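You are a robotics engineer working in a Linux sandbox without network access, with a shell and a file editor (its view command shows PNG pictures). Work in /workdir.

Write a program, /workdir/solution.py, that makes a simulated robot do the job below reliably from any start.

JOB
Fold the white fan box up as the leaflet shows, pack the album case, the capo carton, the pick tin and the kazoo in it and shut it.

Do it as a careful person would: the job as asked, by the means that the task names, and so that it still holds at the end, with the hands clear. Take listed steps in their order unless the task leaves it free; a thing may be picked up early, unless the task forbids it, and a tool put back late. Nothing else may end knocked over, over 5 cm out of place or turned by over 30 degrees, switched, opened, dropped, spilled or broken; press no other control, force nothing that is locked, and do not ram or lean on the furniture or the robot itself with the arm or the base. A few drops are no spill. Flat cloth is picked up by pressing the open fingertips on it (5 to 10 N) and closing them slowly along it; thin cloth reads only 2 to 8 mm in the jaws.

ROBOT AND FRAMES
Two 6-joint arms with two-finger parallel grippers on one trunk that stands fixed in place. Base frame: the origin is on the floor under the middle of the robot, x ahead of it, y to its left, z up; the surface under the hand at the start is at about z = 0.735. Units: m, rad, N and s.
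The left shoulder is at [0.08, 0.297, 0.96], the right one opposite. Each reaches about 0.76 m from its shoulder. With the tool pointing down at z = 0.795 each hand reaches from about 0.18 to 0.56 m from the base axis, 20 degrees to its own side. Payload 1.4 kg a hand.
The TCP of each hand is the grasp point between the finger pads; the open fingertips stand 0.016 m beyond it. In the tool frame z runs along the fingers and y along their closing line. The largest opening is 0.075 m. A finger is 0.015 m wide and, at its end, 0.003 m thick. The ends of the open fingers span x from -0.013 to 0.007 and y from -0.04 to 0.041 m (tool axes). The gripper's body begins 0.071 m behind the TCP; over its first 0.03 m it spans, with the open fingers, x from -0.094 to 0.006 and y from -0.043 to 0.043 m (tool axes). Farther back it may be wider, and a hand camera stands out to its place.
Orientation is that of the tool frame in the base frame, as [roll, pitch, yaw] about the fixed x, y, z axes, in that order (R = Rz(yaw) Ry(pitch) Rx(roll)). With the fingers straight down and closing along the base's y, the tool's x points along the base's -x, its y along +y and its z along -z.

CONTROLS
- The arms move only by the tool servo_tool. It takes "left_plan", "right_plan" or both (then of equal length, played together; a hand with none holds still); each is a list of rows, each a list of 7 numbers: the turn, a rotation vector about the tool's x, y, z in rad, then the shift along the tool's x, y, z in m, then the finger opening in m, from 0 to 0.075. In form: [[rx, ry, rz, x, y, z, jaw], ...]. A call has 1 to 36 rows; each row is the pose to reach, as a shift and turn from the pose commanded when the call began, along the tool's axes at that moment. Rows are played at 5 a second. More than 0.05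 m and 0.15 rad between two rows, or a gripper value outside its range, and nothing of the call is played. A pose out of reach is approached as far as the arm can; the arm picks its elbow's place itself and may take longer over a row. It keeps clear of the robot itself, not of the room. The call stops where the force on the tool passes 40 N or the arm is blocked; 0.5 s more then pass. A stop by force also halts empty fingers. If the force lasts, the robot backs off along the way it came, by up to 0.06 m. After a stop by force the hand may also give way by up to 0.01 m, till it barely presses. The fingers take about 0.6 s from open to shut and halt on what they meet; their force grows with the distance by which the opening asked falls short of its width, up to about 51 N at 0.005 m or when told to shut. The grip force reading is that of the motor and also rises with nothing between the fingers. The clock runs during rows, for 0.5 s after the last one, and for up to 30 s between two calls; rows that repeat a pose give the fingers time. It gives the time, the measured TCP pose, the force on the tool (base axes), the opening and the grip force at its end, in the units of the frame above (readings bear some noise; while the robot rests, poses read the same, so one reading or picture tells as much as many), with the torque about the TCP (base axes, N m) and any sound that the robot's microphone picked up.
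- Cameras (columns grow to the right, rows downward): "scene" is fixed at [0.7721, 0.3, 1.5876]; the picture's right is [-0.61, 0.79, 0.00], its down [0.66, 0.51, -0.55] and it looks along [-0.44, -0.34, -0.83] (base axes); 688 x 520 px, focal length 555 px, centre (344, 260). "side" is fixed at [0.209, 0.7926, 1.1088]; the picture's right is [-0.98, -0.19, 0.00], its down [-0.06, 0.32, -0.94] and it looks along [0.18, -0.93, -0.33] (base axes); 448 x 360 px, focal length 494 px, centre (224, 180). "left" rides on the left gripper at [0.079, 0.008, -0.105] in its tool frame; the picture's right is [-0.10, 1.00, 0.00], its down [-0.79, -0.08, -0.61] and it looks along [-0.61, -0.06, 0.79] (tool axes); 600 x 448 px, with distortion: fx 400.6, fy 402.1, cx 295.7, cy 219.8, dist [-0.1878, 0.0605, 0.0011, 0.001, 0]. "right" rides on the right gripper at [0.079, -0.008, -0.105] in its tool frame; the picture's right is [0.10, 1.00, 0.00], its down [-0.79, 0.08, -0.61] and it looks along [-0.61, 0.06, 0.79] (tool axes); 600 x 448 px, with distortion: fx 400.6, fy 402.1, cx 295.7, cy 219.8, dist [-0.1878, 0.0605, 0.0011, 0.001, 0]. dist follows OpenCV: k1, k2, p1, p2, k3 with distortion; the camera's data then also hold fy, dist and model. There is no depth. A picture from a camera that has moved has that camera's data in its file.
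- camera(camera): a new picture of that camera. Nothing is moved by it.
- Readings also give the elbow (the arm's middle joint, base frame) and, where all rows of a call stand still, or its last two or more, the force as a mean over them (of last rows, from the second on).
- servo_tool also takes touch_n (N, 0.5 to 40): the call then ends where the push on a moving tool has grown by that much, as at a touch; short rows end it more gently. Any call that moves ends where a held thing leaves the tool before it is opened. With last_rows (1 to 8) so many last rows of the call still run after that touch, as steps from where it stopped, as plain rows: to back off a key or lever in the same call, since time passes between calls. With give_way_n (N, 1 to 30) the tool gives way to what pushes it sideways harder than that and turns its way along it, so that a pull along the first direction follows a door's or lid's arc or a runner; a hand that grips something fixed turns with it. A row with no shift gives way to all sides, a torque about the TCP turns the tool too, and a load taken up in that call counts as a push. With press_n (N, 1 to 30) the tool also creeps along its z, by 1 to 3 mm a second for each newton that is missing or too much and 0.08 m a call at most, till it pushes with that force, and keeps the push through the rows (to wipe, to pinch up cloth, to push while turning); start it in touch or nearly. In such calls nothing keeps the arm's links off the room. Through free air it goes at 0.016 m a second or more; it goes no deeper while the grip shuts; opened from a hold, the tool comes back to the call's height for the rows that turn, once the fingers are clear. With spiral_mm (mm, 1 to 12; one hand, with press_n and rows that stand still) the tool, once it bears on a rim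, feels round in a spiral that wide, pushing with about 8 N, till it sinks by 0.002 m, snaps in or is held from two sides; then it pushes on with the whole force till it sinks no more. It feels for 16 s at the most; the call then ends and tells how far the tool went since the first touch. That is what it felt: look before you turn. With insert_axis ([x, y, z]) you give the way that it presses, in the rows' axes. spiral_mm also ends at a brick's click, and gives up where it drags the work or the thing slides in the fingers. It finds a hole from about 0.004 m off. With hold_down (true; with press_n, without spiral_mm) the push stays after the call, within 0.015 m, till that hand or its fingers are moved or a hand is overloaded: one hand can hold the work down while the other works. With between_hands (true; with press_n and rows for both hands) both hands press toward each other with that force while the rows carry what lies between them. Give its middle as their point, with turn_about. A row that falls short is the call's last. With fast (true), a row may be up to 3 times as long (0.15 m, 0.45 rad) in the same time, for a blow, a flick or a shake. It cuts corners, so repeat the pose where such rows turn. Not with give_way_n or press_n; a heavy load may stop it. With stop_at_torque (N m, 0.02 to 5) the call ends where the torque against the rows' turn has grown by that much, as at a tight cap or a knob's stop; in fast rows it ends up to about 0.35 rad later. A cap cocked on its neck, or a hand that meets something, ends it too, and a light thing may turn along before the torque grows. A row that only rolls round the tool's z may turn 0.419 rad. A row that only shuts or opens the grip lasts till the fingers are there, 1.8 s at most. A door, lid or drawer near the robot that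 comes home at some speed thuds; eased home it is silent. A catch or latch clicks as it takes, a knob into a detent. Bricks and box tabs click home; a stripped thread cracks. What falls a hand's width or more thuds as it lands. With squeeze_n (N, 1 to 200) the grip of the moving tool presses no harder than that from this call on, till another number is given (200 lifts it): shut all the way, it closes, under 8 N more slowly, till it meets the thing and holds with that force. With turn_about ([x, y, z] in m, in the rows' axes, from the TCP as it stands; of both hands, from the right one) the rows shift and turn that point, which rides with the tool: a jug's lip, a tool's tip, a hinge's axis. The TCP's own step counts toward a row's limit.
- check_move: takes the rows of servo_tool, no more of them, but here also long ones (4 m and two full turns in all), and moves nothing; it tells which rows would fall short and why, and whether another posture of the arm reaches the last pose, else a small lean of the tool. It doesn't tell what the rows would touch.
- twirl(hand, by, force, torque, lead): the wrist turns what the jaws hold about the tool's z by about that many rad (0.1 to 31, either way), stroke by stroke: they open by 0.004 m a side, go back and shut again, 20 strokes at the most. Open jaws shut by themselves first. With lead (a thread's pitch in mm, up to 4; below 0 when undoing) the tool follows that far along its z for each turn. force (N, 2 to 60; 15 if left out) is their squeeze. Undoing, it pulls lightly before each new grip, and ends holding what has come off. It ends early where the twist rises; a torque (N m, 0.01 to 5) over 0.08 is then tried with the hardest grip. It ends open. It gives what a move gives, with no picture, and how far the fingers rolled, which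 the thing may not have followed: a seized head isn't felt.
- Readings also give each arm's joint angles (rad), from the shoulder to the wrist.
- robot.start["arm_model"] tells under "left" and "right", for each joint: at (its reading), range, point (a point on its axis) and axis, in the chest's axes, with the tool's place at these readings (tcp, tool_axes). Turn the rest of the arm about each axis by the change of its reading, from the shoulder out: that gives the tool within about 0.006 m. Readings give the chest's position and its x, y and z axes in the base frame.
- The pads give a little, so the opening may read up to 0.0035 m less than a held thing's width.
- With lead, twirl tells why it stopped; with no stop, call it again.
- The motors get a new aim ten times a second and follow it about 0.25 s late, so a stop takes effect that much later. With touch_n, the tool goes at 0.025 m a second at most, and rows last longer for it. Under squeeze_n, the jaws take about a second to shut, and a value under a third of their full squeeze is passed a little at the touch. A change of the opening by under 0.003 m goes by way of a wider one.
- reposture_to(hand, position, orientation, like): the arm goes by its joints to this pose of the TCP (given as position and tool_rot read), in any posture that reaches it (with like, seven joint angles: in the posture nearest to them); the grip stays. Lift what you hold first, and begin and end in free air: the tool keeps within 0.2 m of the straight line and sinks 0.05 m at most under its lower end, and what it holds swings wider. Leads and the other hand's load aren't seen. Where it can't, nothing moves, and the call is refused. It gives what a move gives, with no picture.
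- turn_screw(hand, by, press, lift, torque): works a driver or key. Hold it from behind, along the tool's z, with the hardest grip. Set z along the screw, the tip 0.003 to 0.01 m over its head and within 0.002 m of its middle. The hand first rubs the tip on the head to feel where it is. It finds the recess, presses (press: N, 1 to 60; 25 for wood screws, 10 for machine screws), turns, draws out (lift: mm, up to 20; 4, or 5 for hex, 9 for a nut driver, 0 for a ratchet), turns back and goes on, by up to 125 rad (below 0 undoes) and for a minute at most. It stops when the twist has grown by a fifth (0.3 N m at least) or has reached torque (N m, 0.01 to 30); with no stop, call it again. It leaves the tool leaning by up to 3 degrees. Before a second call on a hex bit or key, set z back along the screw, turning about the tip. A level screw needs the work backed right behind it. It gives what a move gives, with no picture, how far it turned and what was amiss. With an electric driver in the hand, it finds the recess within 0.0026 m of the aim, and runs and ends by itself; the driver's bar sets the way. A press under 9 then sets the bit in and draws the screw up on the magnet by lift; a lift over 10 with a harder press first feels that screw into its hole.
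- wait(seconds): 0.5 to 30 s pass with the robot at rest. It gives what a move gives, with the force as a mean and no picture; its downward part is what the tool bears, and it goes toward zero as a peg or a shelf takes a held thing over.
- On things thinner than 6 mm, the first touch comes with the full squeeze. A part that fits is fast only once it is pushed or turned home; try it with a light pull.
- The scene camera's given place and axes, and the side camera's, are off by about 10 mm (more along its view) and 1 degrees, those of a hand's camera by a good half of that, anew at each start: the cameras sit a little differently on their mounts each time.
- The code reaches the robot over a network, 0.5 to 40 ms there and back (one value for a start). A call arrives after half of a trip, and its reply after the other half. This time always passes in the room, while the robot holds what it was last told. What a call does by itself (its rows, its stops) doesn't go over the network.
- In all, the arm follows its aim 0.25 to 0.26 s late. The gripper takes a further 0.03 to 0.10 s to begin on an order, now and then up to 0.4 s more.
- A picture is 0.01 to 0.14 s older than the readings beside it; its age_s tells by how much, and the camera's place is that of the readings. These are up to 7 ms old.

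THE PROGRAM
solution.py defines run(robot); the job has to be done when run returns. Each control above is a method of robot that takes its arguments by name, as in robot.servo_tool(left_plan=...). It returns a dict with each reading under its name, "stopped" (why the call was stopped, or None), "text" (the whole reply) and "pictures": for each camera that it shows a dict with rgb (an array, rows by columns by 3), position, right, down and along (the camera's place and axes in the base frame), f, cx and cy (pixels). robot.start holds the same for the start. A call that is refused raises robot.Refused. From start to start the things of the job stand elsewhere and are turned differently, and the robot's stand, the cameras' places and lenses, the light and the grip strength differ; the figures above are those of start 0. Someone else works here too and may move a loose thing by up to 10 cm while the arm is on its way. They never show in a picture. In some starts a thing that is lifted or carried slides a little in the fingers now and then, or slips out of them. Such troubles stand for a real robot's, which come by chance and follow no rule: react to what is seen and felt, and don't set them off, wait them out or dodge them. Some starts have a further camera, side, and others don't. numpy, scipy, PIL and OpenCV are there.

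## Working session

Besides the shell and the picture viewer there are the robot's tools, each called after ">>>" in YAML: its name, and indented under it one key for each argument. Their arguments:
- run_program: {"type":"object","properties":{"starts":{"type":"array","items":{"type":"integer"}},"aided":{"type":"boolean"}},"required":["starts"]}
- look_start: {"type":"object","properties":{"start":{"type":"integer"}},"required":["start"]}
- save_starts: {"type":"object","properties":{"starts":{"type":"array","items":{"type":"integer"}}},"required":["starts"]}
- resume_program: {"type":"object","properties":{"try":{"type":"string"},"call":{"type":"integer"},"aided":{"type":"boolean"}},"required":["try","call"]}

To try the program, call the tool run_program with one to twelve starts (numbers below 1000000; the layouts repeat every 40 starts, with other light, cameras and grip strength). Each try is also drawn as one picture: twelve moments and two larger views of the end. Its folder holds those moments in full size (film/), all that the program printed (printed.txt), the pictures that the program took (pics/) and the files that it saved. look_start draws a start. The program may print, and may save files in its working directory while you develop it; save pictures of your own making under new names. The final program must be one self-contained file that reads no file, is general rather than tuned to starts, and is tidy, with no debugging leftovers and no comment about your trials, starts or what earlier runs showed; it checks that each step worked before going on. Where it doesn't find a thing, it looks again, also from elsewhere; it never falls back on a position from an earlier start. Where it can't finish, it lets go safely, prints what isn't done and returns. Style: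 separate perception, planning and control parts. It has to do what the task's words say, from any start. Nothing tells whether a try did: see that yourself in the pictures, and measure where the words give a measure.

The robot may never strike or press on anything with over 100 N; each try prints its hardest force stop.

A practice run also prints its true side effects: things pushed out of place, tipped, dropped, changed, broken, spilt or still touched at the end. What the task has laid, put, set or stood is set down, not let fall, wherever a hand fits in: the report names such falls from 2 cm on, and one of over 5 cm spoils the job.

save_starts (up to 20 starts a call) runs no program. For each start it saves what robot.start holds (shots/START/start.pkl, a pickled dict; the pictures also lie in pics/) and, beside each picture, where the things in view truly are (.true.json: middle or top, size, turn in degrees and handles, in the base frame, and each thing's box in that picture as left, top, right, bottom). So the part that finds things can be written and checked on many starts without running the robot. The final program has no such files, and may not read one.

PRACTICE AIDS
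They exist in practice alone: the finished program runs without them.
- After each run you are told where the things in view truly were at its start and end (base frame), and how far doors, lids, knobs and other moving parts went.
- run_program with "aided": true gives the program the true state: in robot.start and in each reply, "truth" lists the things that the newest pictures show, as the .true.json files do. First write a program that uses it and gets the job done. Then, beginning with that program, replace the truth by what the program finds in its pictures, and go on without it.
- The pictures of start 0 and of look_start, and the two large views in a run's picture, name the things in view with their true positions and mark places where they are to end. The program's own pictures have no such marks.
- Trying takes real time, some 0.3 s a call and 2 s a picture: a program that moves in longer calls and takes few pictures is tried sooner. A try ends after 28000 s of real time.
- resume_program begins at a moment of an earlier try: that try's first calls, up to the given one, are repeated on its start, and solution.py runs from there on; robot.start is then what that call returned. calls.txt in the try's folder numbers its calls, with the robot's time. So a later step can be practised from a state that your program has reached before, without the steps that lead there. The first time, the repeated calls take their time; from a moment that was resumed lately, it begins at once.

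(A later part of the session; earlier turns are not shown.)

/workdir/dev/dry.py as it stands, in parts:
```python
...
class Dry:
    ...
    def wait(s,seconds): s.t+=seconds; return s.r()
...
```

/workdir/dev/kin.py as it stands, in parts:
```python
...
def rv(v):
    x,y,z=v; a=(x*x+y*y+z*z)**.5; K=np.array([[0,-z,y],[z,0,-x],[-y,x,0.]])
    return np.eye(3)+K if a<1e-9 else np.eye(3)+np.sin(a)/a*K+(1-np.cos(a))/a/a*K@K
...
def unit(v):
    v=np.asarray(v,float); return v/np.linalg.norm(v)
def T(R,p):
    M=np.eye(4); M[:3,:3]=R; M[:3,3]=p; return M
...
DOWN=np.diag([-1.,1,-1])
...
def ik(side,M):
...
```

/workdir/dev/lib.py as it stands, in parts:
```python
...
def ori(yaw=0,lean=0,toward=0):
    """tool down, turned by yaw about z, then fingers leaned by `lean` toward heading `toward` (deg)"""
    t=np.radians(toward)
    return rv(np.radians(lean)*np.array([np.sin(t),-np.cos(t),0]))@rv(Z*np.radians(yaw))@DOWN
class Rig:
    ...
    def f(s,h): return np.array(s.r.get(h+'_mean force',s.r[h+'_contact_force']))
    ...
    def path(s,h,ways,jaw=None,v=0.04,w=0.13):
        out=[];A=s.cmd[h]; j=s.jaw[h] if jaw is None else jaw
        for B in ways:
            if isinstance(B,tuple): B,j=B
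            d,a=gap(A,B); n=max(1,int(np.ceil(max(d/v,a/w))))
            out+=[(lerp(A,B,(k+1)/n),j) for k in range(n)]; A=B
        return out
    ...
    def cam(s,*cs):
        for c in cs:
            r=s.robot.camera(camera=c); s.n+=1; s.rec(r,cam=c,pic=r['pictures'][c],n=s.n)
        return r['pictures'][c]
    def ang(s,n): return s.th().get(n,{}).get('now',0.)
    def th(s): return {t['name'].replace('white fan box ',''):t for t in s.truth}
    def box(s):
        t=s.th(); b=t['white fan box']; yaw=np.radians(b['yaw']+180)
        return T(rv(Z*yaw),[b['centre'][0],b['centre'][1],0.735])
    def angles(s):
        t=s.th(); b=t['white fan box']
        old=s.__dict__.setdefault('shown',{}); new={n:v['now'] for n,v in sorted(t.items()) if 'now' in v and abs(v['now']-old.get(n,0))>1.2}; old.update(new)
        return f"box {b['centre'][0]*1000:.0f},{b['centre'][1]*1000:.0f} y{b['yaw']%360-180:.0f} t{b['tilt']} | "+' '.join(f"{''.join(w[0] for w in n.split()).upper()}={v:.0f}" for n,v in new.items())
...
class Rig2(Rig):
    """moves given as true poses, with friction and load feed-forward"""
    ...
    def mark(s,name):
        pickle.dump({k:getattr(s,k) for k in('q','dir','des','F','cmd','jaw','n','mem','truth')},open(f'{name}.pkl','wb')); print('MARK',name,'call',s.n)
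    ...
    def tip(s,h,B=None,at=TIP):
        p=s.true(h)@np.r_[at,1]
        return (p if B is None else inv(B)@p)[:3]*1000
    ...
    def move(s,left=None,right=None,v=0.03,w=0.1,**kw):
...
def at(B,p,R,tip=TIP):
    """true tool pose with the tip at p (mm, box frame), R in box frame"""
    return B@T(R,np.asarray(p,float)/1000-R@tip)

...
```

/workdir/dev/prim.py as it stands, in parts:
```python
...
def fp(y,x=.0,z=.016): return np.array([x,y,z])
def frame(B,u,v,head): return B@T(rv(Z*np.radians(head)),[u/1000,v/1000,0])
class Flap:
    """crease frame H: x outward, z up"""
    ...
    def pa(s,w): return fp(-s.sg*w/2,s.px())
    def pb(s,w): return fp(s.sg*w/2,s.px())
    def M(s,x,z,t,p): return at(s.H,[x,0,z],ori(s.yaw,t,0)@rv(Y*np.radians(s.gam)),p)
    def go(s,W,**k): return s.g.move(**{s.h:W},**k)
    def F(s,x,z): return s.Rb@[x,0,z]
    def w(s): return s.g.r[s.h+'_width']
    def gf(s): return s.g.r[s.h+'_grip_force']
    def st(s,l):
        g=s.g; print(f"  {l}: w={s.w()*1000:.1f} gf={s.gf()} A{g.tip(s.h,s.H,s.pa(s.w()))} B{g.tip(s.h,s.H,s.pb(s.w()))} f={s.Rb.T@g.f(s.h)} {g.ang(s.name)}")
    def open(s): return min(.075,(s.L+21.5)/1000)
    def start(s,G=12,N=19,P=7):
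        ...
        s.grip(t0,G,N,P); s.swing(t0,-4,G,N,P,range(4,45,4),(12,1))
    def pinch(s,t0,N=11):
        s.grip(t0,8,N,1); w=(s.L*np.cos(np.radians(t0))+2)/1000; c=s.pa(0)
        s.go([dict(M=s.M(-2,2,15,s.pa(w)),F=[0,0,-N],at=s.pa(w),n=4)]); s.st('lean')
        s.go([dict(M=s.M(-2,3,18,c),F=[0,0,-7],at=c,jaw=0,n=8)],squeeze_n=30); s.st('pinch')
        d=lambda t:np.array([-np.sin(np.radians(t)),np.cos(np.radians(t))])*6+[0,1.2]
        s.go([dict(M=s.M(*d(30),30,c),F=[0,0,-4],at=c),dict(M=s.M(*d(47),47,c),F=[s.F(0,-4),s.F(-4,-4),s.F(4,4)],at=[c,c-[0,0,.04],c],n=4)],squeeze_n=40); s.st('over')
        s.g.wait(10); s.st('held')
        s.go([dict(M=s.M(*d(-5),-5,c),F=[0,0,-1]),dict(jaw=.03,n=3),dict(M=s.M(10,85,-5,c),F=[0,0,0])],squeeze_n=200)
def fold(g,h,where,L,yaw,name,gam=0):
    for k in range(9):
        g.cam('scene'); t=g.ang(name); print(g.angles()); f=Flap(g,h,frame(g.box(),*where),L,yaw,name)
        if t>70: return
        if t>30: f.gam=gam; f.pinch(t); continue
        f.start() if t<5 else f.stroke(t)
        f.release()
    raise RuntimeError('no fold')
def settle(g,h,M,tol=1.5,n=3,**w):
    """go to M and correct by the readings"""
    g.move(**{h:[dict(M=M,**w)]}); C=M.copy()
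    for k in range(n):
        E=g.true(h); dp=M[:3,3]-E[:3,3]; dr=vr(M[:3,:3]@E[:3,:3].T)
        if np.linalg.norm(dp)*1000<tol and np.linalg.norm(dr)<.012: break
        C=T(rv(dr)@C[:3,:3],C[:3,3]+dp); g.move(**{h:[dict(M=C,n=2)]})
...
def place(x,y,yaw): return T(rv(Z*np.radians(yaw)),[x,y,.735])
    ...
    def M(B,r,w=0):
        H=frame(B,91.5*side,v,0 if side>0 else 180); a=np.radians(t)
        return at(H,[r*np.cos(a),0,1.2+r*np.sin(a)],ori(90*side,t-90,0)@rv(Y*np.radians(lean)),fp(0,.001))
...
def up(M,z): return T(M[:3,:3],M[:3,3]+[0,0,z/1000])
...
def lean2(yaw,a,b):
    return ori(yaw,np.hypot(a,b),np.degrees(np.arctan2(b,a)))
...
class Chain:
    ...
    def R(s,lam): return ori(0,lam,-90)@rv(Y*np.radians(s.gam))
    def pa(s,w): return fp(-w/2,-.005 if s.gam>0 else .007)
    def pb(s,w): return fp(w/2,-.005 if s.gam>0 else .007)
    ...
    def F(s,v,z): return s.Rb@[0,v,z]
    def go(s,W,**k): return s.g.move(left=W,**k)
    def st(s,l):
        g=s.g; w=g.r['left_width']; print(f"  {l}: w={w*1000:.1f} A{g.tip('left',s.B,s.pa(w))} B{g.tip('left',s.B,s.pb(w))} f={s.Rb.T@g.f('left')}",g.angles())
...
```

```bash
cd /workdir; cat >> dev/prim.py <<'E'
def jawover(f,xa=-42,tl=27,wend=.008,N=12,hold=6):
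    g=f.g; w=.075
    settle(g,f.h,f.M(xa,60,0,f.pa(w)),jaw=w,F=[0,0,0],tol=3)
    f.go([dict(M=f.M(xa,10,0,f.pa(w)),v=.02),dict(M=f.M(xa,2,0,f.pa(w)),F=[0,0,-N],at=f.pa(w)),f.M(xa,2,tl,f.pa(w))]); f.st('tilt')
    for w1 in(.05,.03,wend):
        f.go([dict(M=f.M(xa,2,tl,f.pa(w1)),F=[0,0,-N],at=f.pa(w1),jaw=w1,n=6,slow=True)],squeeze_n=20); f.st('over')
    g.wait(hold); f.st('held')
    f.go([dict(M=f.M(xa,4,tl,f.pa(w)),jaw=w,F=[0,0,0],n=6,slow=True),f.M(xa,6,5,f.pa(w)),f.M(xa,70,0,f.pa(w))],squeeze_n=200)
E
cat > solution.py <<'E'
import sys; sys.path.insert(0,'/workdir/dev')
from prim import *
@guarded
def run(robot,G):
    g=Rig2(robot,'/workdir/runs/047_start0/pressed.pkl'); G.append(g); B=g.box()
    g.move(right=[up(g.des['right'],90)],left=[up(g.des['left'],30),T(DOWN,[.33,.17,.92])])
    g.move(right=[at(B,[0,-200,110],ori(90))])
    fold(g,'right',(86.8,-226,0),44.9,90,'left lid wing')
    g.mem['B']=g.box(); g.mark('wing1')
    jawover(Flap(g,'right',frame(g.box(),86.8,-226,0),44.9,90,'left lid wing'))
    g.cam('scene'); print(g.angles()); g.mem['B']=g.box(); g.mark('wing1b')
E
python3 dev/dry.py 0 runs/047_start0/pressed.pkl 2>&1 | tail -5
```

```text
dry ok 57 calls 137 s
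```

>>> resume_program:
  try: "047_start0"
  call: 177
  aided: true

```text
start 0: the program ran to its end; ended at 521 s after 34 calls; force stops 0; side effects: none; picture: runs/048_start0/film.png
truly, at the start (base frame, m): white fan box middle [0.335, -0.064, 0.736], turned -172.0 degrees; album case middle [0.357, 0.255, 0.754], turned -84.0 degrees; white fan box inside top [0.335, -0.066, 0.738], turned -172.0 degrees; capo carton middle [0.432, 0.265, 0.755], turned -81.0 degrees; pick tin middle [0.279, 0.245, 0.753], turned -87.0 degrees; kazoo middle [0.501, 0.274, 0.756], turned -86.0 degrees; white fan box right side middle [0.218, -0.081, 0.736], turned to 0.0 degrees (shut 90.0, open 0.0); white fan box front wall middle [0.32, 0.043, 0.736], turned to -0.0 degrees (shut 90.0, open 0.0); white fan box right front ear middle [0.203, 0.026, 0.736], turned to -0.0 degrees (shut 90.0, open 0.0); white fan box wall top middle [0.316, 0.073, 0.736], turned to -0.0 degrees (shut 90.0, open 0.0); white fan box inner wall middle [0.312, 0.102, 0.736], turned to 0.0 degrees (shut 90.0, open 0.0); white fan box right back ear middle [0.233, -0.187, 0.736], turned to 0.0 degrees (shut 90.0, open 0.0); white fan box back wall middle [0.35, -0.171, 0.736], turned to -0.0 degrees (shut 90.0, open 0.0); white fan box left side middle [0.452, -0.048, 0.736], turned to 0.0 degrees (shut 90.0, open 0.0); white fan box left front ear middle [0.437, 0.059, 0.736], turned to -0.0 degrees (shut 90.0, open 0.0); goods board middle [0.39, 0.259, 0.739], turned -82.0 degrees
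truly, at the end (base frame, m): white fan box middle [0.392, -0.125, 0.737], turned 169.0 degrees; album case middle [0.357, 0.255, 0.754], turned -84.0 degrees; white fan box inside top [0.392, -0.127, 0.738], turned 169.0 degrees; capo carton middle [0.432, 0.265, 0.755], turned -81.0 degrees; pick tin middle [0.279, 0.245, 0.753], turned -87.0 degrees; kazoo middle [0.501, 0.274, 0.756], turned -86.0 degrees; white fan box left lid wing middle [0.435, -0.352, 0.757], turned to 91.4 degrees (shut 90.0, open 0.0); white fan box lid middle [0.351, -0.332, 0.736], turned to 0.0 degrees (shut 90.0, open 0.0); white fan box lid flap middle [0.332, -0.429, 0.737], turned to 0.7 degrees (shut 90.0, open 0.0); white fan box left back ear middle [0.438, -0.217, 0.764], turned to 84.1 degrees (shut 90.0, open 0.0); white fan box back wall middle [0.371, -0.231, 0.737], turned to -0.0 degrees (shut 90.0, open 0.0); goods board middle [0.39, 0.259, 0.739], turned -82.0 degrees; white fan box right back ear middle [0.314, -0.194, 0.764], turned to 81.5 degrees (shut 90.0, open 0.0); white fan box right lid wing middle [0.245, -0.315, 0.737], turned to 0.7 degrees (shut 90.0, open 0.0); white fan box left side middle [0.483, -0.143, 0.763], turned to 88.8 degrees (shut 90.0, open 0.0); white fan box right front ear middle [0.346, -0.036, 0.764], turned to 89.6 degrees (shut 90.0, open 0.0)
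truly, parts that move: white fan box right side turns from 90 (shut) to 0 (open) degrees: 0 at the start, 0 to 88.8 on the way, 88.8 at the end; white fan box front wall turns from 90 (shut) to 0 (open) degrees: -0 at the start, -0 to 89.6 on the way, 89.5 at the end; white fan box right front ear turns from 90 (shut) to 0 (open) degrees: -0 at the start, -0 to 89.6 on the way, 89.6 at the end; white fan box wall top turns from 90 (shut) to 0 (open) degrees: -0 at the start, -0 to 83 on the way, 83 at the end; white fan box inner wall turns from 90 (shut) to 0 (open) degrees: 0 at the start, 0 to 101.6 on the way, 96.2 at the end; white fan box right back ear turns from 90 (shut) to 0 (open) degrees: 0 at the start, 0 to 81.6 on the way, 81.5 at the end; white fan box back wall turns from 90 (shut) to 0 (open) degrees: -0 at the start, -0.1 to 0.1 on the way, -0 at the end; white fan box left side turns from 90 (shut) to 0 (open) degrees: 0 at the start, 0 to 88.8 on the way, 88.8 at the end
box 415,-136 y-5 t0 | FW=90 IW=96 LBE=84 LFE=90 LS=89 RBE=82 RFE=90 RS=89 WT=83
  squeeze: w=59.1 gf=10.4 A[-24.8  -2.1   1.5] B[34.3 -2.   0.6] f=[ 7.7  0.2 19.1] 2.9
  top: w=32.7 gf=0.1 A[-8.5 -1.1  4.7] B[21.4 -1.3 17.9] f=[ 1.1  0.4 11.9] 12.6
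box 409,-131 y-7 t0 | LLW=13
  grip: w=56.7 gf=8.5 A[-10.8   1.7   1.8] B[45.9  1.6  0.7] f=[ 2.7  1.3 13.1] 13.9
  top: w=41.3 gf=12.0 A[-0.5  1.7  5.9] B[30.8  1.5 32.8] f=[ 1.2  0.6 12.8] 48.1
box 405,-129 y-8 t0 | LLW=23
  grip: w=49.7 gf=6.0 A[-8.2  0.4  1.6] B[41.5  0.   0.9] f=[1.7 0.2 9.7] 25.0
  top: w=38.6 gf=5.6 A[-0.5  2.   5.4] B[29.   1.4 30.3] f=[-2.1  0.3 16.9] 65.7
box 402,-127 y-10 t0 | LLW=35
  grip: w=45.4 gf=5.1 A[-7.1  1.3  1.7] B[38.3  0.7  1.1] f=[1.7 0.9 8.7] 38.5
  lean: w=30.5 gf=6.7 A[1.2 2.3 4.1] B[30.7  2.  12. ] f=[ 1.8  0.7 11.6] 60.8
  pinch: w=2.4 gf=31.0 A[2.6 0.9 4. ] B[4.8 0.9 4.8] f=[2.4 0.6 5.6] 108.3
  over: w=4.3 gf=41.5 A[-3.1  0.2  8.5] B[-0.2  0.2 11.7] f=[ 2.3  1.  14.6] 129.9
  held: w=3.0 gf=35.2 A[-3.5  0.3  8.6] B[-1.5  0.3 10.9] f=[ 1.3  1.6 11.2] 131.9
box 395,-128 y-9 t0 | LLW=78
MARK wing1 call 203
  tilt: w=74.0 gf=0.0 A[-44.3  -1.5   4.7] B[21.9 -1.5 37.7] f=[-2.   1.2 15.9] 78.0
  over: w=49.7 gf=0.1 A[-40.3  -0.8   5.4] B[ 3.6 -1.2 28.7] f=[-0.1 -0.3 13.6] 104.3
  over: w=30.8 gf=1.5 A[-38.   -0.7   5.6] B[-11.   -0.9  20.4] f=[ 1.6 -2.5  8.8] 131.0
  over: w=14.0 gf=16.4 A[-34.2  -0.9   6.9] B[-22.1  -1.   13.8] f=[-0.2 -0.8 12.3] 154.6
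  held: w=14.0 gf=16.4 A[-34.2  -0.9   6.9] B[-22.   -1.   13.9] f=[-0.1 -0.9 11.8] 154.5
box 392,-125 y-11 t0 | LLW=91
MARK wing1b call 211
```

```bash
cd /workdir
cat >> dev/prim.py <<'E'
def tilt(g,B,RL,RR,u=-40,top=86,P=6):
    c=fp(0,.003); A=lambda z:at(B,[-5,-112,z],RR,c); Rb=B[:3,:3]; k=fp(-.004,.001)
    def arc(t,dr=0,P=P):
        a=np.radians(t); r=np.array([0,np.cos(a),np.sin(a)]); n=np.array([0,-np.sin(a),np.cos(a)])
        p=np.array([u,-81.5,1.5])+(164.5+dr)*r+30*n; rad=unit(164.5*r+30*n); tan=np.cross(X,rad)
        return dict(M=at(B,p,RL,k),F=Rb@(-P*rad+(1.45*min(1,t/10))*tan),at=k)
    g.move(right=[dict(M=A(70),jaw=.002,F=[0,0,0])],left=[dict(M=up(arc(0,22)['M'],55),jaw=.002,F=[0,0,0])])
    g.move(right=[dict(M=A(10),v=.02),dict(M=A(2),F=[0,0,-13],at=c)],left=[dict(M=arc(0,22)['M'],v=.02)])
    g.move(left=[dict(arc(0,3,0),n=2),dict(arc(0),n=4)]); print('  touch',g.tip('left',B,k),g.tip('right',B,c),g.angles())
    for ts in((5,10,16,23,30),(38,46,54,62),(70,78,top)):
        g.move(left=[dict(arc(t),n=2) for t in ts]); print('  tilt',ts[-1],g.tip('left',B,k),g.tip('right',B,c),g.angles())
    g.wait(6)
    g.move(left=[dict(arc(t,0,3),n=2) for t in(78,70,62,54,47)]); print('  back',g.angles())
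    g.move(left=[dict(arc(47,5,0),F=[0,0,0],n=2),arc(47,40,0)['M']])
    g.move(right=[dict(F=[0,0,0]),at(B,[-5,-190,70],RR,c)])
E
cat > solution.py <<'E'
import sys; sys.path.insert(0,'/workdir/dev')
from prim import *
@guarded
def run(robot,G):
    g=Rig2(robot,'/workdir/runs/047_start0/pressed.pkl'); G.append(g); B=g.box()
    RL=ori(0,45,-90)@rv(Y*np.radians(-18)); RR=lean2(0,15,33)
    g.move(right=[up(g.des['right'],70)],left=[at(B,[-20,115,95],RL)])
    tilt(g,B,RL,RR)
    g.move(left=[T(DOWN,[.33,.17,.95])])
    g.cam('scene'); print(g.angles(),g.th()['white fan box'],g.th()['lid']); g.mark('tilted')
E
python3 dev/dry.py 0 runs/047_start0/pressed.pkl 2>&1 | tail -8
```

```text
dry ok 14 calls 30 s
```

>>> resume_program:
  try: "047_start0"
  call: 177
  aided: true

```text
start 0: the program ran to its end; ended at 452 s after 13 calls; force stops 0; side effects: none; picture: runs/049_start0/film.png
truly, at the start (base frame, m): white fan box middle [0.335, -0.064, 0.736], turned -172.0 degrees; album case middle [0.357, 0.255, 0.754], turned -84.0 degrees; white fan box inside top [0.335, -0.066, 0.738], turned -172.0 degrees; capo carton middle [0.432, 0.265, 0.755], turned -81.0 degrees; pick tin middle [0.279, 0.245, 0.753], turned -87.0 degrees; kazoo middle [0.501, 0.274, 0.756], turned -86.0 degrees; white fan box right side middle [0.218, -0.081, 0.736], turned to 0.0 degrees (shut 90.0, open 0.0); white fan box front wall middle [0.32, 0.043, 0.736], turned to -0.0 degrees (shut 90.0, open 0.0); white fan box right front ear middle [0.203, 0.026, 0.736], turned to -0.0 degrees (shut 90.0, open 0.0); white fan box wall top middle [0.316, 0.073, 0.736], turned to -0.0 degrees (shut 90.0, open 0.0); white fan box inner wall middle [0.312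, 0.102, 0.736], turned to 0.0 degrees (shut 90.0, open 0.0); white fan box right back ear middle [0.233, -0.187, 0.736], turned to 0.0 degrees (shut 90.0, open 0.0); white fan box back wall middle [0.35, -0.171, 0.736], turned to -0.0 degrees (shut 90.0, open 0.0); white fan box left side middle [0.452, -0.048, 0.736], turned to 0.0 degrees (shut 90.0, open 0.0); white fan box left front ear middle [0.437, 0.059, 0.736], turned to -0.0 degrees (shut 90.0, open 0.0); goods board middle [0.39, 0.259, 0.739], turned -82.0 degrees
truly, at the end (base frame, m): white fan box middle [0.414, -0.154, 0.788], turned 175.0 degrees; album case middle [0.357, 0.255, 0.754], turned -84.0 degrees; white fan box inside top [0.413, -0.156, 0.788], turned 175.0 degrees; capo carton middle [0.432, 0.265, 0.755], turned -81.0 degrees; pick tin middle [0.279, 0.245, 0.753], turned -87.0 degrees; kazoo middle [0.501, 0.274, 0.756], turned -86.0 degrees; white fan box lid middle [0.398, -0.346, 0.737], turned to -0.0 degrees (shut 90.0, open 0.0); white fan box back wall middle [0.407, -0.244, 0.736], turned to 39.2 degrees (shut 90.0, open 0.0); white fan box right back ear middle [0.345, -0.228, 0.758], turned to 84.8 degrees (shut 90.0, open 0.0); white fan box right lid wing middle [0.291, -0.341, 0.737], turned to 0.4 degrees (shut 90.0, open 0.0); white fan box left back ear middle [0.47, -0.236, 0.76], turned to 90.1 degrees (shut 90.0, open 0.0); white fan box lid flap middle [0.391, -0.444, 0.737], turned to 0.3 degrees (shut 90.0, open 0.0); white fan box left lid wing middle [0.505, -0.358, 0.737], turned to 0.9 degrees (shut 90.0, open 0.0); white fan box right side middle [0.321, -0.163, 0.809], turned to 88.8 degrees (shut 90.0, open 0.0); white fan box left side middle [0.504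, -0.178, 0.809], turned to 88.8 degrees (shut 90.0, open 0.0); white fan box wall top middle [0.416, -0.127, 0.879], turned to 82.3 degrees (shut 90.0, open 0.0)
truly, parts that move: white fan box right side turns from 90 (shut) to 0 (open) degrees: 0 at the start, 0 to 88.8 on the way, 88.8 at the end; white fan box front wall turns from 90 (shut) to 0 (open) degrees: -0 at the start, -0 to 90.5 on the way, 89.5 at the end; white fan box right front ear turns from 90 (shut) to 0 (open) degrees: -0 at the start, -0 to 90.8 on the way, 89.7 at the end; white fan box wall top turns from 90 (shut) to 0 (open) degrees: -0 at the start, -0 to 83 on the way, 82.3 at the end; white fan box inner wall turns from 90 (shut) to 0 (open) degrees: 0 at the start, 0 to 96.8 on the way, 96.8 at the end; white fan box right back ear turns from 90 (shut) to 0 (open) degrees: 0 at the start, 0 to 90 on the way, 84.8 at the end; white fan box back wall turns from 90 (shut) to 0 (open) degrees: -0 at the start, -0 to 90.5 on the way, 39.2 at the end; white fan box left side turns from 90 (shut) to 0 (open) degrees: 0 at the start, 0 to 88.8 on the way, 88.8 at the end
  touch [-40.5  81.9  31. ] [  -7.6 -115.7    4. ] box 415,-136 y-5 t0 | FW=90 IW=96 LBE=84 LFE=90 LS=89 RBE=82 RFE=90 RS=89 WT=83
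  tilt 30 [-41.7  52.4 103.1] [  -7.5 -115.7    4. ] box 414,-144 y-5 t27 | BW=27
  tilt 62 [-41.8 -36.  166.7] [  -7.5 -115.7    3.9] box 411,-183 y-5 t65 | BW=66 LBE=88 RBE=88
  tilt 86 [ -40.9 -106.1  175.1] [  -7.5 -115.6    3.9] box 409,-218 y-5 t90 | BW=90 LBE=90 RBE=90
  back box 413,-167 y-5 t52 | BW=52 RBE=86
box 414,-154 y-5 t39 | BW=39 RBE=85 {'name': 'white fan box', 'centre': [0.414, -0.154, 0.788], 'size': [0.183, 0.163, 0.003], 'yaw': 175.0, 'tilt': 39, 'foot_top_z': [0.735, 0.841]} {'name': 'white fan box lid', 'centre': [0.398, -0.346, 0.737], 'moves': 'turns', 'axis': [-1.0, 0.08, 0.0], 'pivot': [0.404, -0.27, 0.737], 'now': -0.0, 'shut_open': [90.0, 0.0]}
MARK tilted call 190
```

```bash
cd /workdir; python3 - <<'E'
import re
s=open('dev/lib.py').read()
s=s.replace("""        return T(rv(Z*yaw),[b['centre'][0],b['centre'][1],0.735])""","""        R=rv(Z*yaw); back=.0815*(1-np.cos(np.radians(b['tilt']))) if b['tilt']>5 else 0
        return T(R,np.array([b['centre'][0],b['centre'][1],0.735])+R[:,1]*back)""")
open('dev/lib.py','w').write(s)
s=open('dev/prim.py').read()
s=s.replace("def pinch(s,t0,N=11):","def pinch(s,t0,N=11,top=47,hold=10):").replace("""dict(M=s.M(*d(30),30,c),F=[0,0,-4],at=c),dict(M=s.M(*d(47),47,c)""","""dict(M=s.M(*d(min(30,top)),min(30,top),c),F=[0,0,-4],at=c),dict(M=s.M(*d(top),top,c)""").replace("s.g.wait(10); s.st('held')","s.g.wait(hold); s.st('held')")
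s=s.replace("def fold(g,h,where,L,yaw,name,gam=0):","def fold(g,h,where,L,yaw,name,gam=0,**k2):").replace("if t>70: return","if t>48: return").replace("f.pinch(t); continue","f.pinch(t,**k2); continue")
s=s.replace("""    def st(s,l):
        g=s.g; print(f"  {l}: w={s.w()*1000:.1f} gf""","""    def st(s,l):
        g=s.g
        if l in('top','held'): print(f"  {l}: w={s.w()*1000:.1f} gf""")
open('dev/prim.py','w').write(s)
E
cat > solution.py <<'E'
import sys; sys.path.insert(0,'/workdir/dev')
from prim import *
@guarded
def run(robot,G):
    g=Rig2(robot,'/workdir/runs/049_start0/tilted.pkl'); G.append(g); B=g.box()
    g.move(right=[at(B,[0,-220,90],ori(0)),at(B,[-60,-226,90],ori(-90))])
    fold(g,'right',(-86.8,-226,180),44.9,-90,'right lid wing',-15,top=30,hold=.5)
    jawover(Flap(g,'right',frame(g.box(),-86.8,-226,180),44.9,-90,'right lid wing'))
    g.cam('scene'); print(g.angles()); g.mem['B']=B=g.box(); g.mark('wing1')
    g.move(right=[at(B,[60,-226,80],ori(90))])
    fold(g,'right',(86.8,-226,0),44.9,90,'left lid wing',top=30,hold=.5)
    jawover(Flap(g,'right',frame(g.box(),86.8,-226,0),44.9,90,'left lid wing'))
    g.cam('scene'); print(g.angles()); g.mem['B']=B=g.box(); g.mark('wing2')
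    g.move(right=[at(B,[0,-290,90],ori(0))])
    fold(g,'right',(-10,-287.8,-90),44.2,90,'lid flap',top=30,hold=2)
    g.move(right=[at(B,[-20,-330,120],ori(0))])
    g.cam('scene'); print(g.angles()); g.mem['B']=B=g.box(); g.mark('flap')
E
sed -i 's/^    for k in range(9):\n        g.cam//' dev/prim.py
python3 - <<'E'
s=open('/workdir/dev/prim.py').read()
s=s.replace("g.cam('scene'); t=g.ang(name); print(g.angles())","g.cam('scene'); t=g.ang(name) if type(g.robot).__name__!='Dry' else (0,13,35,60)[k]; print(g.angles())")
open('/workdir/dev/prim.py','w').write(s)
E
python3 dev/dry.py 0 runs/049_start0/tilted.pkl 2>&1 | tail -8
```

```text
          ^^^^^^^^^^^^^^^^^^^^^^^^^^^^^^^^^^^^^^^^^^^^^^^^^^^^^^^^^^^^^^^^^^^^^^^^^
  File "/workdir/dev/prim.py", line 13, in go
    def go(s,W,**k): return s.g.move(**{s.h:W},**k)
                            ~~~~~~~~^^^^^^^^^^^^^^^
  File "/workdir/dev/lib.py", line 131, in move
    if worst<-0.05: raise RuntimeError(f'out of reach {h} {worst:.2f}')
                    ^^^^^^^^^^^^^^^^^^^^^^^^^^^^^^^^^^^^^^^^^^^^^^^^^^^
RuntimeError: out of reach right -1.06
```

```bash
cd /workdir; python3 dev/dry.py 0 runs/049_start0/tilted.pkl 2>&1 | grep -A1 -E "solution.py|prim.py" | cut -c1-160 | head; python3 - <<'E'
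import sys; sys.path.insert(0,'/workdir/dev')
from prim import *
B=place(.415,-.136,-5)
for nm,where,yaws in(('near',(-86.8,-226,180),(-90,90)),('far',(86.8,-226,0),(90,-90)),('flap',(-10,-287.8,-90),(90,-90))):
  for yaw in yaws:
    for gam in(0,-15,15):
        f=Flap(None,'right',frame(B,*where),45,yaw,''); f.gam=gam
        print(nm,yaw,gam,[round(ik('right',f.M(-5,2,t,f.pa(.04)))[1],2) for t in(0,30,44)],np.round(ik('right',f.M(-5,2,30,f.pa(.04)))[0],2))
E
```

```text
    with contextlib.redirect_stdout(sys.stdout if os.environ.get("V") else io.StringIO()): runpy.run_path('/workdir/solution.py')['run'](r)
                                                                                           ~~~~~~~~~~~~~~~~~~~~~~~~~~~~~~~~~~~~~~~~~~~~~^^^
--
  File "/workdir/solution.py", line 7, in run
    fold(g,'right',(-86.8,-226,180),44.9,-90,'right lid wing',-15,top=30,hold=.5)
--
  File "/workdir/dev/prim.py", line 68, in fold
    f.start() if t<5 else f.stroke(t)
--
  File "/workdir/dev/prim.py", line 23, in start
near -90 0 [np.float64(0.54), np.float64(0.51), np.float64(0.19)] [-0.05  0.74  1.9   1.03  1.55 -1.54]
near -90 -15 [np.float64(0.36), np.float64(0.41), np.float64(0.15)] [-0.18  0.74  1.87  1.08  1.35 -1.65]
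near -90 15 [np.float64(0.59), np.float64(0.53), np.float64(0.22)] [ 0.08  0.78  1.91  1.01  1.75 -1.43]
near 90 0 [np.float64(0.6), np.float64(0.5), np.float64(0.18)] [-0.31  0.76  1.86  1.04  1.68  1.37]
near 90 -15 [np.float64(0.56), np.float64(0.51), np.float64(0.18)] [-0.19  0.73  1.88  1.03  1.88  1.48]
near 90 15 [np.float64(0.7), np.float64(0.46), np.float64(0.16)] [-0.43  0.82  1.82  1.08  1.49  1.27]
far 90 0 [np.float64(0.52), np.float64(0.52), np.float64(0.52)] [-0.05  0.6   2.19 -0.17  1.59 -1.54]
far 90 -15 [np.float64(0.42), np.float64(0.41), np.float64(0.41)] [-0.17  0.57  2.19 -0.12  1.27 -1.65]
far 90 15 [np.float64(0.61), np.float64(0.62), np.float64(0.62)] [ 0.06  0.67  2.12 -0.13  1.9  -1.43]
far -90 0 [np.float64(0.66), np.float64(0.68), np.float64(0.67)] [-0.3   0.62  2.15 -0.14  1.46  1.38]
far -90 -15 [np.float64(0.57), np.float64(0.57), np.float64(0.57)] [-0.18  0.57  2.2  -0.18  1.78  1.48]
far -90 15 [np.float64(0.66), np.float64(0.79), np.float64(0.77)] [-0.4   0.71  2.03 -0.02  1.16  1.27]
flap 90 0 [np.float64(0.91), np.float64(1.01), np.float64(0.77)] [-0.13  0.72  1.87  0.52  2.09 -0.04]
flap 90 -15 [np.float64(0.97), np.float64(0.86), np.float64(0.77)] [-0.12  0.55  2.19  0.08  2.06 -0.18]
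flap 90 15 [np.float64(0.53), np.float64(0.58), np.float64(0.5)] [-0.14  0.94  1.52  0.95  2.09  0.09]
flap -90 0 [np.float64(-0.72), np.float64(-1.02), np.float64(-0.97)] [-0.14  0.5   2.31  0.3   2.09  3.08]
flap -90 -15 [np.float64(-0.77), np.float64(-0.97), np.float64(-0.73)] [-0.12  0.65  2.    0.77  2.08 -3.03]
flap -90 15 [np.float64(-0.68), np.float64(-0.84), np.float64(-0.9)] [-0.18  0.45  2.59 -0.24  2.05  2.89]
```

```bash
cd /workdir; sed -i 's/at(B,\[-60,-226,90\],ori(-90))/at(B,[-60,-226,90],ori(90))/' solution.py; python3 dev/dry.py 0 runs/049_start0/tilted.pkl 2>&1 | tail -4
```

```text
dry ok 79 calls 175 s
```

>>> resume_program:
  try: "049_start0"
  call: 190
  aided: true

```text
start 0: the program ran to its end; ended at 705 s after 99 calls; force stops 0; side effects: none; picture: runs/050_start0/film.png
truly, at the start (base frame, m): white fan box middle [0.335, -0.064, 0.736], turned -172.0 degrees; album case middle [0.357, 0.255, 0.754], turned -84.0 degrees; white fan box inside top [0.335, -0.066, 0.738], turned -172.0 degrees; capo carton middle [0.432, 0.265, 0.755], turned -81.0 degrees; pick tin middle [0.279, 0.245, 0.753], turned -87.0 degrees; kazoo middle [0.501, 0.274, 0.756], turned -86.0 degrees; white fan box right side middle [0.218, -0.081, 0.736], turned to 0.0 degrees (shut 90.0, open 0.0); white fan box front wall middle [0.32, 0.043, 0.736], turned to -0.0 degrees (shut 90.0, open 0.0); white fan box right front ear middle [0.203, 0.026, 0.736], turned to -0.0 degrees (shut 90.0, open 0.0); white fan box wall top middle [0.316, 0.073, 0.736], turned to -0.0 degrees (shut 90.0, open 0.0); white fan box inner wall middle [0.312, 0.102, 0.736], turned to 0.0 degrees (shut 90.0, open 0.0); white fan box right back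 ear middle [0.233, -0.187, 0.736], turned to 0.0 degrees (shut 90.0, open 0.0); white fan box back wall middle [0.35, -0.171, 0.736], turned to -0.0 degrees (shut 90.0, open 0.0); white fan box left side middle [0.452, -0.048, 0.736], turned to 0.0 degrees (shut 90.0, open 0.0); white fan box left front ear middle [0.437, 0.059, 0.736], turned to -0.0 degrees (shut 90.0, open 0.0); goods board middle [0.39, 0.259, 0.739], turned -82.0 degrees
truly, at the end (base frame, m): white fan box middle [0.381, -0.081, 0.779], turned 178.0 degrees; album case middle [0.357, 0.255, 0.754], turned -84.0 degrees; white fan box inside top [0.381, -0.083, 0.78], turned 178.0 degrees; capo carton middle [0.432, 0.265, 0.755], turned -81.0 degrees; pick tin middle [0.279, 0.245, 0.753], turned -87.0 degrees; kazoo middle [0.501, 0.274, 0.756], turned -86.0 degrees; white fan box lid flap middle [0.371, -0.365, 0.757], turned to 66.4 degrees (shut 90.0, open 0.0); white fan box right lid wing middle [0.278, -0.28, 0.755], turned to 64.7 degrees (shut 90.0, open 0.0); white fan box lid middle [0.374, -0.28, 0.737], turned to -0.6 degrees (shut 90.0, open 0.0); white fan box left lid wing middle [0.47, -0.287, 0.755], turned to 63.8 degrees (shut 90.0, open 0.0); white fan box front wall middle [0.383, -0.026, 0.845], turned to 89.5 degrees (shut 90.0, open 0.0); white fan box wall top middle [0.383, -0.042, 0.866], turned to 82.3 degrees (shut 90.0, open 0.0); white fan box inner wall middle [0.383, -0.032, 0.842], turned to 96.9 degrees (shut 90.0, open 0.0); goods board middle [0.39, 0.259, 0.739], turned -82.0 degrees; white fan box back wall middle [0.378, -0.177, 0.737], turned to 32.3 degrees (shut 90.0, open 0.0); white fan box right back ear middle [0.315, -0.162, 0.76], turned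 to 83.6 degrees (shut 90.0, open 0.0)
truly, parts that move: white fan box right side turns from 90 (shut) to 0 (open) degrees: 0 at the start, 0 to 88.8 on the way, 88.8 at the end; white fan box front wall turns from 90 (shut) to 0 (open) degrees: -0 at the start, -0 to 90.5 on the way, 89.5 at the end; white fan box right front ear turns from 90 (shut) to 0 (open) degrees: -0 at the start, -0 to 90.8 on the way, 89.6 at the end; white fan box wall top turns from 90 (shut) to 0 (open) degrees: -0 at the start, -0 to 83 on the way, 82.3 at the end; white fan box inner wall turns from 90 (shut) to 0 (open) degrees: 0 at the start, 0 to 96.9 on the way, 96.9 at the end; white fan box right back ear turns from 90 (shut) to 0 (open) degrees: 0 at the start, 0 to 90 on the way, 83.6 at the end; white fan box back wall turns from 90 (shut) to 0 (open) degrees: -0 at the start, -0 to 90.5 on the way, 32.3 at the end; white fan box left side turns from 90 (shut) to 0 (open) degrees: 0 at the start, 0 to 88.8 on the way, 88.8 at the end
box 414,-154 y-5 t39 | BW=39 FW=90 IW=97 LBE=90 LFE=90 LS=89 RBE=85 RFE=90 RS=89 WT=82
  top: w=43.5 gf=0.2 A[-10.9  -0.8   2.7] B[28.9 -0.4 20.3] f=[ 1.4 -0.4 14. ] 12.3
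box 418,-145 y0 t37 | BW=37 RLW=12
  top: w=40.5 gf=10.5 A[-2.7 -0.9  3. ] B[28.6 -0.7 28.6] f=[ 1.5 -0.2 12. ] 53.8
box 418,-144 y0 t36 | RLW=27
  top: w=37.5 gf=5.5 A[-3.7 -0.9  2.6] B[25.3 -0.7 26.4] f=[ 2.  -1.7 11.8] 68.8
box 418,-144 y0 t36 | RLW=37
  held: w=2.4 gf=31.7 A[-3.  -0.3  2.8] B[-0.9 -0.2  4. ] f=[ 2.5 -0.1  3.1] 118.5
box 414,-144 y0 t35 | BW=35 RLW=65
  held: w=21.9 gf=18.0 A[-18.9  -2.9  16.5] B[-1.  -2.7 29. ] f=[ 1.3 -0.4 19.1] 77.9
box 420,-133 y6 t32 | BW=33
MARK wing1 call 224
box 420,-133 y6 t32 | 
  top: w=38.1 gf=0.1 A[-9.2 -2.1  3.9] B[25.6 -2.3 19.3] f=[ 0.7  0.6 12. ] 12.0
box 417,-128 y4 t33 | LLW=12
  top: w=19.2 gf=0.0 A[-3.3 -1.8  5.5] B[11.9 -1.9 17.3] f=[-1.3  0.5 12.9] 13.5
box 414,-126 y4 t32 | LLW=14 RBE=84
  top: w=41.3 gf=10.2 A[-2.7 -1.5  5.4] B[29.  -1.8 31.9] f=[ 1.8  1.5 11.6] 48.7
box 411,-124 y3 t32 | LLW=24
  top: w=38.3 gf=5.7 A[-1.5 -2.3  4.9] B[27.9 -2.7 29.4] f=[-2.8  0.5 15.5] 67.1
box 409,-122 y2 t32 | LLW=36
  held: w=2.4 gf=31.9 A[-5.3  0.2  5.5] B[-3.2  0.1  6.7] f=[2.3 1.  3.8] 116.1
box 402,-122 y2 t31 | LLW=64
  held: w=28.6 gf=16.8 A[-28.    4.   14.1] B[-3.9  3.4 29.5] f=[-0.4  1.9 16. ] 70.0
box 384,-111 y-3 t31 | BW=31
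MARK wing2 call 262
box 384,-111 y-3 t31 | 
  top: w=50.5 gf=8.1 A[-10.8   1.9   3.2] B[35.   2.  24.7] f=[ 3.  -0.3 18. ] 33.7
box 384,-96 y-3 t31 | LF=12
  top: w=40.8 gf=12.1 A[-3.1 -0.1  3.6] B[28.2 -0.5 29.7] f=[ 0.1 -1.5 12.8] 50.3
box 385,-91 y-3 t32 | LF=25
  top: w=35.9 gf=10.1 A[-3.1  2.4  4.6] B[24.4  1.8 27.6] f=[ 0.  -0.3 11. ] 69.9
box 385,-86 y-3 t32 | BW=32 LF=38
  held: w=2.4 gf=31.4 A[-3.7 -0.8  3.2] B[-1.6 -0.8  4.3] f=[ 1.5 -1.2  4.5] 117.1
box 381,-81 y-2 t32 | LF=66
box 381,-81 y-2 t32 | 
MARK flap call 289
```

```bash
cd /workdir; python3 - <<'E'
s=open('/workdir/dev/prim.py').read()
s=s.replace("""at=f.pa(w)),f.M(xa,2,tl,f.pa(w))]); f.st('tilt')
    for w1 in(.05,.03,wend):""","""at=f.pa(w)),dict(M=f.M(xa,2,3,f.pa(.05)),jaw=.05,n=5,slow=True),f.M(xa,2,tl,f.pa(.05))],squeeze_n=20); f.st('tilt')
    for w1 in(.03,wend):""")
open('/workdir/dev/prim.py','w').write(s)
E
cat >> dev/prim.py <<'E'
def setdown(g,B,t0,RL,u=-30):
    k=fp(0,.003)
    def arc(t,h):
        a=np.radians(t); return at(B,np.array([u,-81.5,1.5])+160*np.array([0,np.cos(a),np.sin(a)])+h*np.array([0,-np.sin(a),np.cos(a)]),RL,k)
    settle(g,'left',arc(t0,85),jaw=.002,tol=3)
    g.move(left=[dict(M=arc(t0,55),v=.01)]+[dict(M=arc(t,55),n=2) for t in np.linspace(t0,0,8)[1:]]); print(g.angles())
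    g.move(left=[arc(0,110)])
E
cat > solution.py <<'E'
import sys; sys.path.insert(0,'/workdir/dev')
from prim import *
@guarded
def run(robot,G):
    g=Rig2(robot,'/workdir/runs/050_start0/flap.pkl'); G.append(g); B=g.box()
    g.move(right=[at(B,[-40,-226,100],ori(90))])
    jawover(Flap(g,'right',frame(g.box(),-86.8,-216,180),44.9,-90,'right lid wing'),xa=-44)
    g.cam('scene'); print(g.angles())
    jawover(Flap(g,'right',frame(g.box(),86.8,-216,0),44.9,90,'left lid wing'),xa=-44)
    g.move(right=[at(B,[0,-226,130],ori(90)),T(DOWN,[.3,-.42,.97])])
    g.cam('scene'); print(g.angles()); B=g.box(); g.mark('wings')
    setdown(g,B,g.th()['white fan box']['tilt'],ori(0,25,-90)@rv(Y*np.radians(-15)))
    g.move(left=[T(DOWN,[.33,.17,.95])]); g.wait(5)
    g.cam('scene'); print(g.angles()); g.mem['B']=g.box(); g.mark('down')
E
python3 dev/dry.py 0 runs/050_start0/flap.pkl 2>&1 | tail -4
```

```text
dry ok 23 calls 59 s
```

>>> resume_program:
  try: "050_start0"
  call: 289
  aided: true

```text
start 0: the program ran to its end; ended at 768 s after 23 calls; force stops 0; side effects: none; picture: runs/051_start0/film.png
truly, at the start (base frame, m): white fan box middle [0.335, -0.064, 0.736], turned -172.0 degrees; album case middle [0.357, 0.255, 0.754], turned -84.0 degrees; white fan box inside top [0.335, -0.066, 0.738], turned -172.0 degrees; capo carton middle [0.432, 0.265, 0.755], turned -81.0 degrees; pick tin middle [0.279, 0.245, 0.753], turned -87.0 degrees; kazoo middle [0.501, 0.274, 0.756], turned -86.0 degrees; white fan box right side middle [0.218, -0.081, 0.736], turned to 0.0 degrees (shut 90.0, open 0.0); white fan box front wall middle [0.32, 0.043, 0.736], turned to -0.0 degrees (shut 90.0, open 0.0); white fan box right front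 ear middle [0.203, 0.026, 0.736], turned to -0.0 degrees (shut 90.0, open 0.0); white fan box wall top middle [0.316, 0.073, 0.736], turned to -0.0 degrees (shut 90.0, open 0.0); white fan box inner wall middle [0.312, 0.102, 0.736], turned to 0.0 degrees (shut 90.0, open 0.0); white fan box right back ear middle [0.233, -0.187, 0.736], turned to 0.0 degrees (shut 90.0, open 0.0); white fan box back wall middle [0.35, -0.171, 0.736], turned to -0.0 degrees (shut 90.0, open 0.0); white fan box left side middle [0.452, -0.048, 0.736], turned to 0.0 degrees (shut 90.0, open 0.0); white fan box left front ear middle [0.437, 0.059, 0.736], turned to -0.0 degrees (shut 90.0, open 0.0); goods board middle [0.39, 0.259, 0.739], turned -82.0 degrees
truly, at the end (base frame, m): white fan box middle [0.381, -0.057, 0.736], turned 173.0 degrees; album case middle [0.357, 0.255, 0.754], turned -84.0 degrees; white fan box inside top [0.381, -0.059, 0.738], turned 173.0 degrees; capo carton middle [0.432, 0.265, 0.755], turned -81.0 degrees; pick tin middle [0.279, 0.245, 0.753], turned -87.0 degrees; kazoo middle [0.501, 0.274, 0.756], turned -86.0 degrees; white fan box lid flap middle [0.35, -0.304, 0.873], turned to 66.0 degrees (shut 90.0, open 0.0); white fan box wall top middle [0.391, 0.021, 0.79], turned to 82.3 degrees (shut 90.0, open 0.0); goods board middle [0.39, 0.259, 0.739], turned -82.0 degrees; white fan box front wall middle [0.391, 0.024, 0.763], turned to 89.5 degrees (shut 90.0, open 0.0); white fan box right lid wing middle [0.266, -0.225, 0.827], turned to 71.9 degrees (shut 90.0, open 0.0); white fan box lid middle [0.358, -0.245, 0.809], turned to -0.2 degrees (shut 90.0, open 0.0); white fan box left lid wing middle [0.452, -0.249, 0.827], turned to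 68.5 degrees (shut 90.0, open 0.0); white fan box right side middle [0.29, -0.046, 0.763], turned to 88.8 degrees (shut 90.0, open 0.0); white fan box left side middle [0.472, -0.068, 0.763], turned to 88.8 degrees (shut 90.0, open 0.0); white fan box back wall middle [0.368, -0.16, 0.751], turned to 34.1 degrees (shut 90.0, open 0.0)
truly, parts that move: white fan box right side turns from 90 (shut) to 0 (open) degrees: 0 at the start, 0 to 88.8 on the way, 88.8 at the end; white fan box front wall turns from 90 (shut) to 0 (open) degrees: -0 at the start, -0 to 89.5 on the way, 89.5 at the end; white fan box right front ear turns from 90 (shut) to 0 (open) degrees: -0 at the start, -0 to -0 on the way, -0 at the end; white fan box wall top turns from 90 (shut) to 0 (open) degrees: -0 at the start, -0 to 82.3 on the way, 82.3 at the end; white fan box inner wall turns from 90 (shut) to 0 (open) degrees: 0 at the start, 0 to 96.9 on the way, 96.9 at the end; white fan box right back ear turns from 90 (shut) to 0 (open) degrees: 0 at the start, 0 to 84.8 on the way, 83.9 at the end; white fan box back wall turns from 90 (shut) to 0 (open) degrees: -0 at the start, -0 to 39.2 on the way, 34.1 at the end; white fan box left side turns from 90 (shut) to 0 (open) degrees: 0 at the start, 0 to 88.8 on the way, 88.8 at the end
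  held: w=8.1 gf=3.7 A[-16.    2.8   3.9] B[-9.2  2.8  8.4] f=[4.4 0.2 8.1] 125.2
box 387,-79 y0 t32 | BW=32 FW=90 IW=97 LBE=90 LFE=90 LLW=64 LS=89 LF=66 RBE=84 RFE=90 RLW=72 RS=89 WT=82
  held: w=8.9 gf=0.1 A[-35.8   1.9   5.2] B[-28.    1.8   9.6] f=[ 3.4 -0.5  8. ] 120.1
box 379,-70 y-7 t31 | LLW=68
MARK wings call 305
box 381,-57 y-7 t0 | BW=34
box 381,-57 y-7 t0 | 
MARK down call 312
```

```bash
cd /workdir
cat >> dev/prim.py <<'E'
def jawover(f,xa=-45,r=27,top=158,N=20,hold=6):
    g=f.g; w=.075
    settle(g,f.h,f.M(xa,60,0,f.pa(w)),jaw=w,F=[0,0,0],tol=3)
    w1=(8-xa)/1000
    f.go([dict(M=f.M(xa,10,0,f.pa(w)),v=.02),dict(M=f.M(xa,2,0,f.pa(w)),F=[0,0,-N],at=f.pa(w)),dict(M=f.M(xa,2,3,f.pa(w1)),F=[0,0,-N],at=f.pa(w1),jaw=w1,n=5,slow=True)],squeeze_n=200); f.st('top')
    W=[]
    for t in(90,105,120,135,148,top):
        a=np.radians(t); e=np.array([r*np.cos(a)+1.5*np.sin(a)-xa,r*np.sin(a)]); w1=np.hypot(*e)/1000; tl=np.degrees(np.arctan2(e[1],e[0])); n=230/r*np.array([-np.sin(a),np.cos(a)])*min(1,(t-60)/50)
        W.append(dict(M=f.M(xa,2,tl,f.pa(w1)),F=[f.F(-n[0],-N-n[1]),f.F(*n)],at=[f.pa(w1),f.pb(w1)],jaw=w1,n=6 if t==90 else 3,slow=True))
    f.go(W[:3]); f.st('top'); f.go(W[3:])
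    g.wait(hold); f.st('held')
    f.go([dict(M=f.M(xa,4,25,f.pa(w)),jaw=w,F=[0,0,0],n=6,slow=True),f.M(xa,6,5,f.pa(w)),f.M(xa,70,0,f.pa(w))])
E
sed -i 's/,xa=-44)/)/' solution.py; python3 dev/dry.py 0 runs/050_start0/flap.pkl 2>&1 | tail -4
```

```text
dry ok 23 calls 62 s
```

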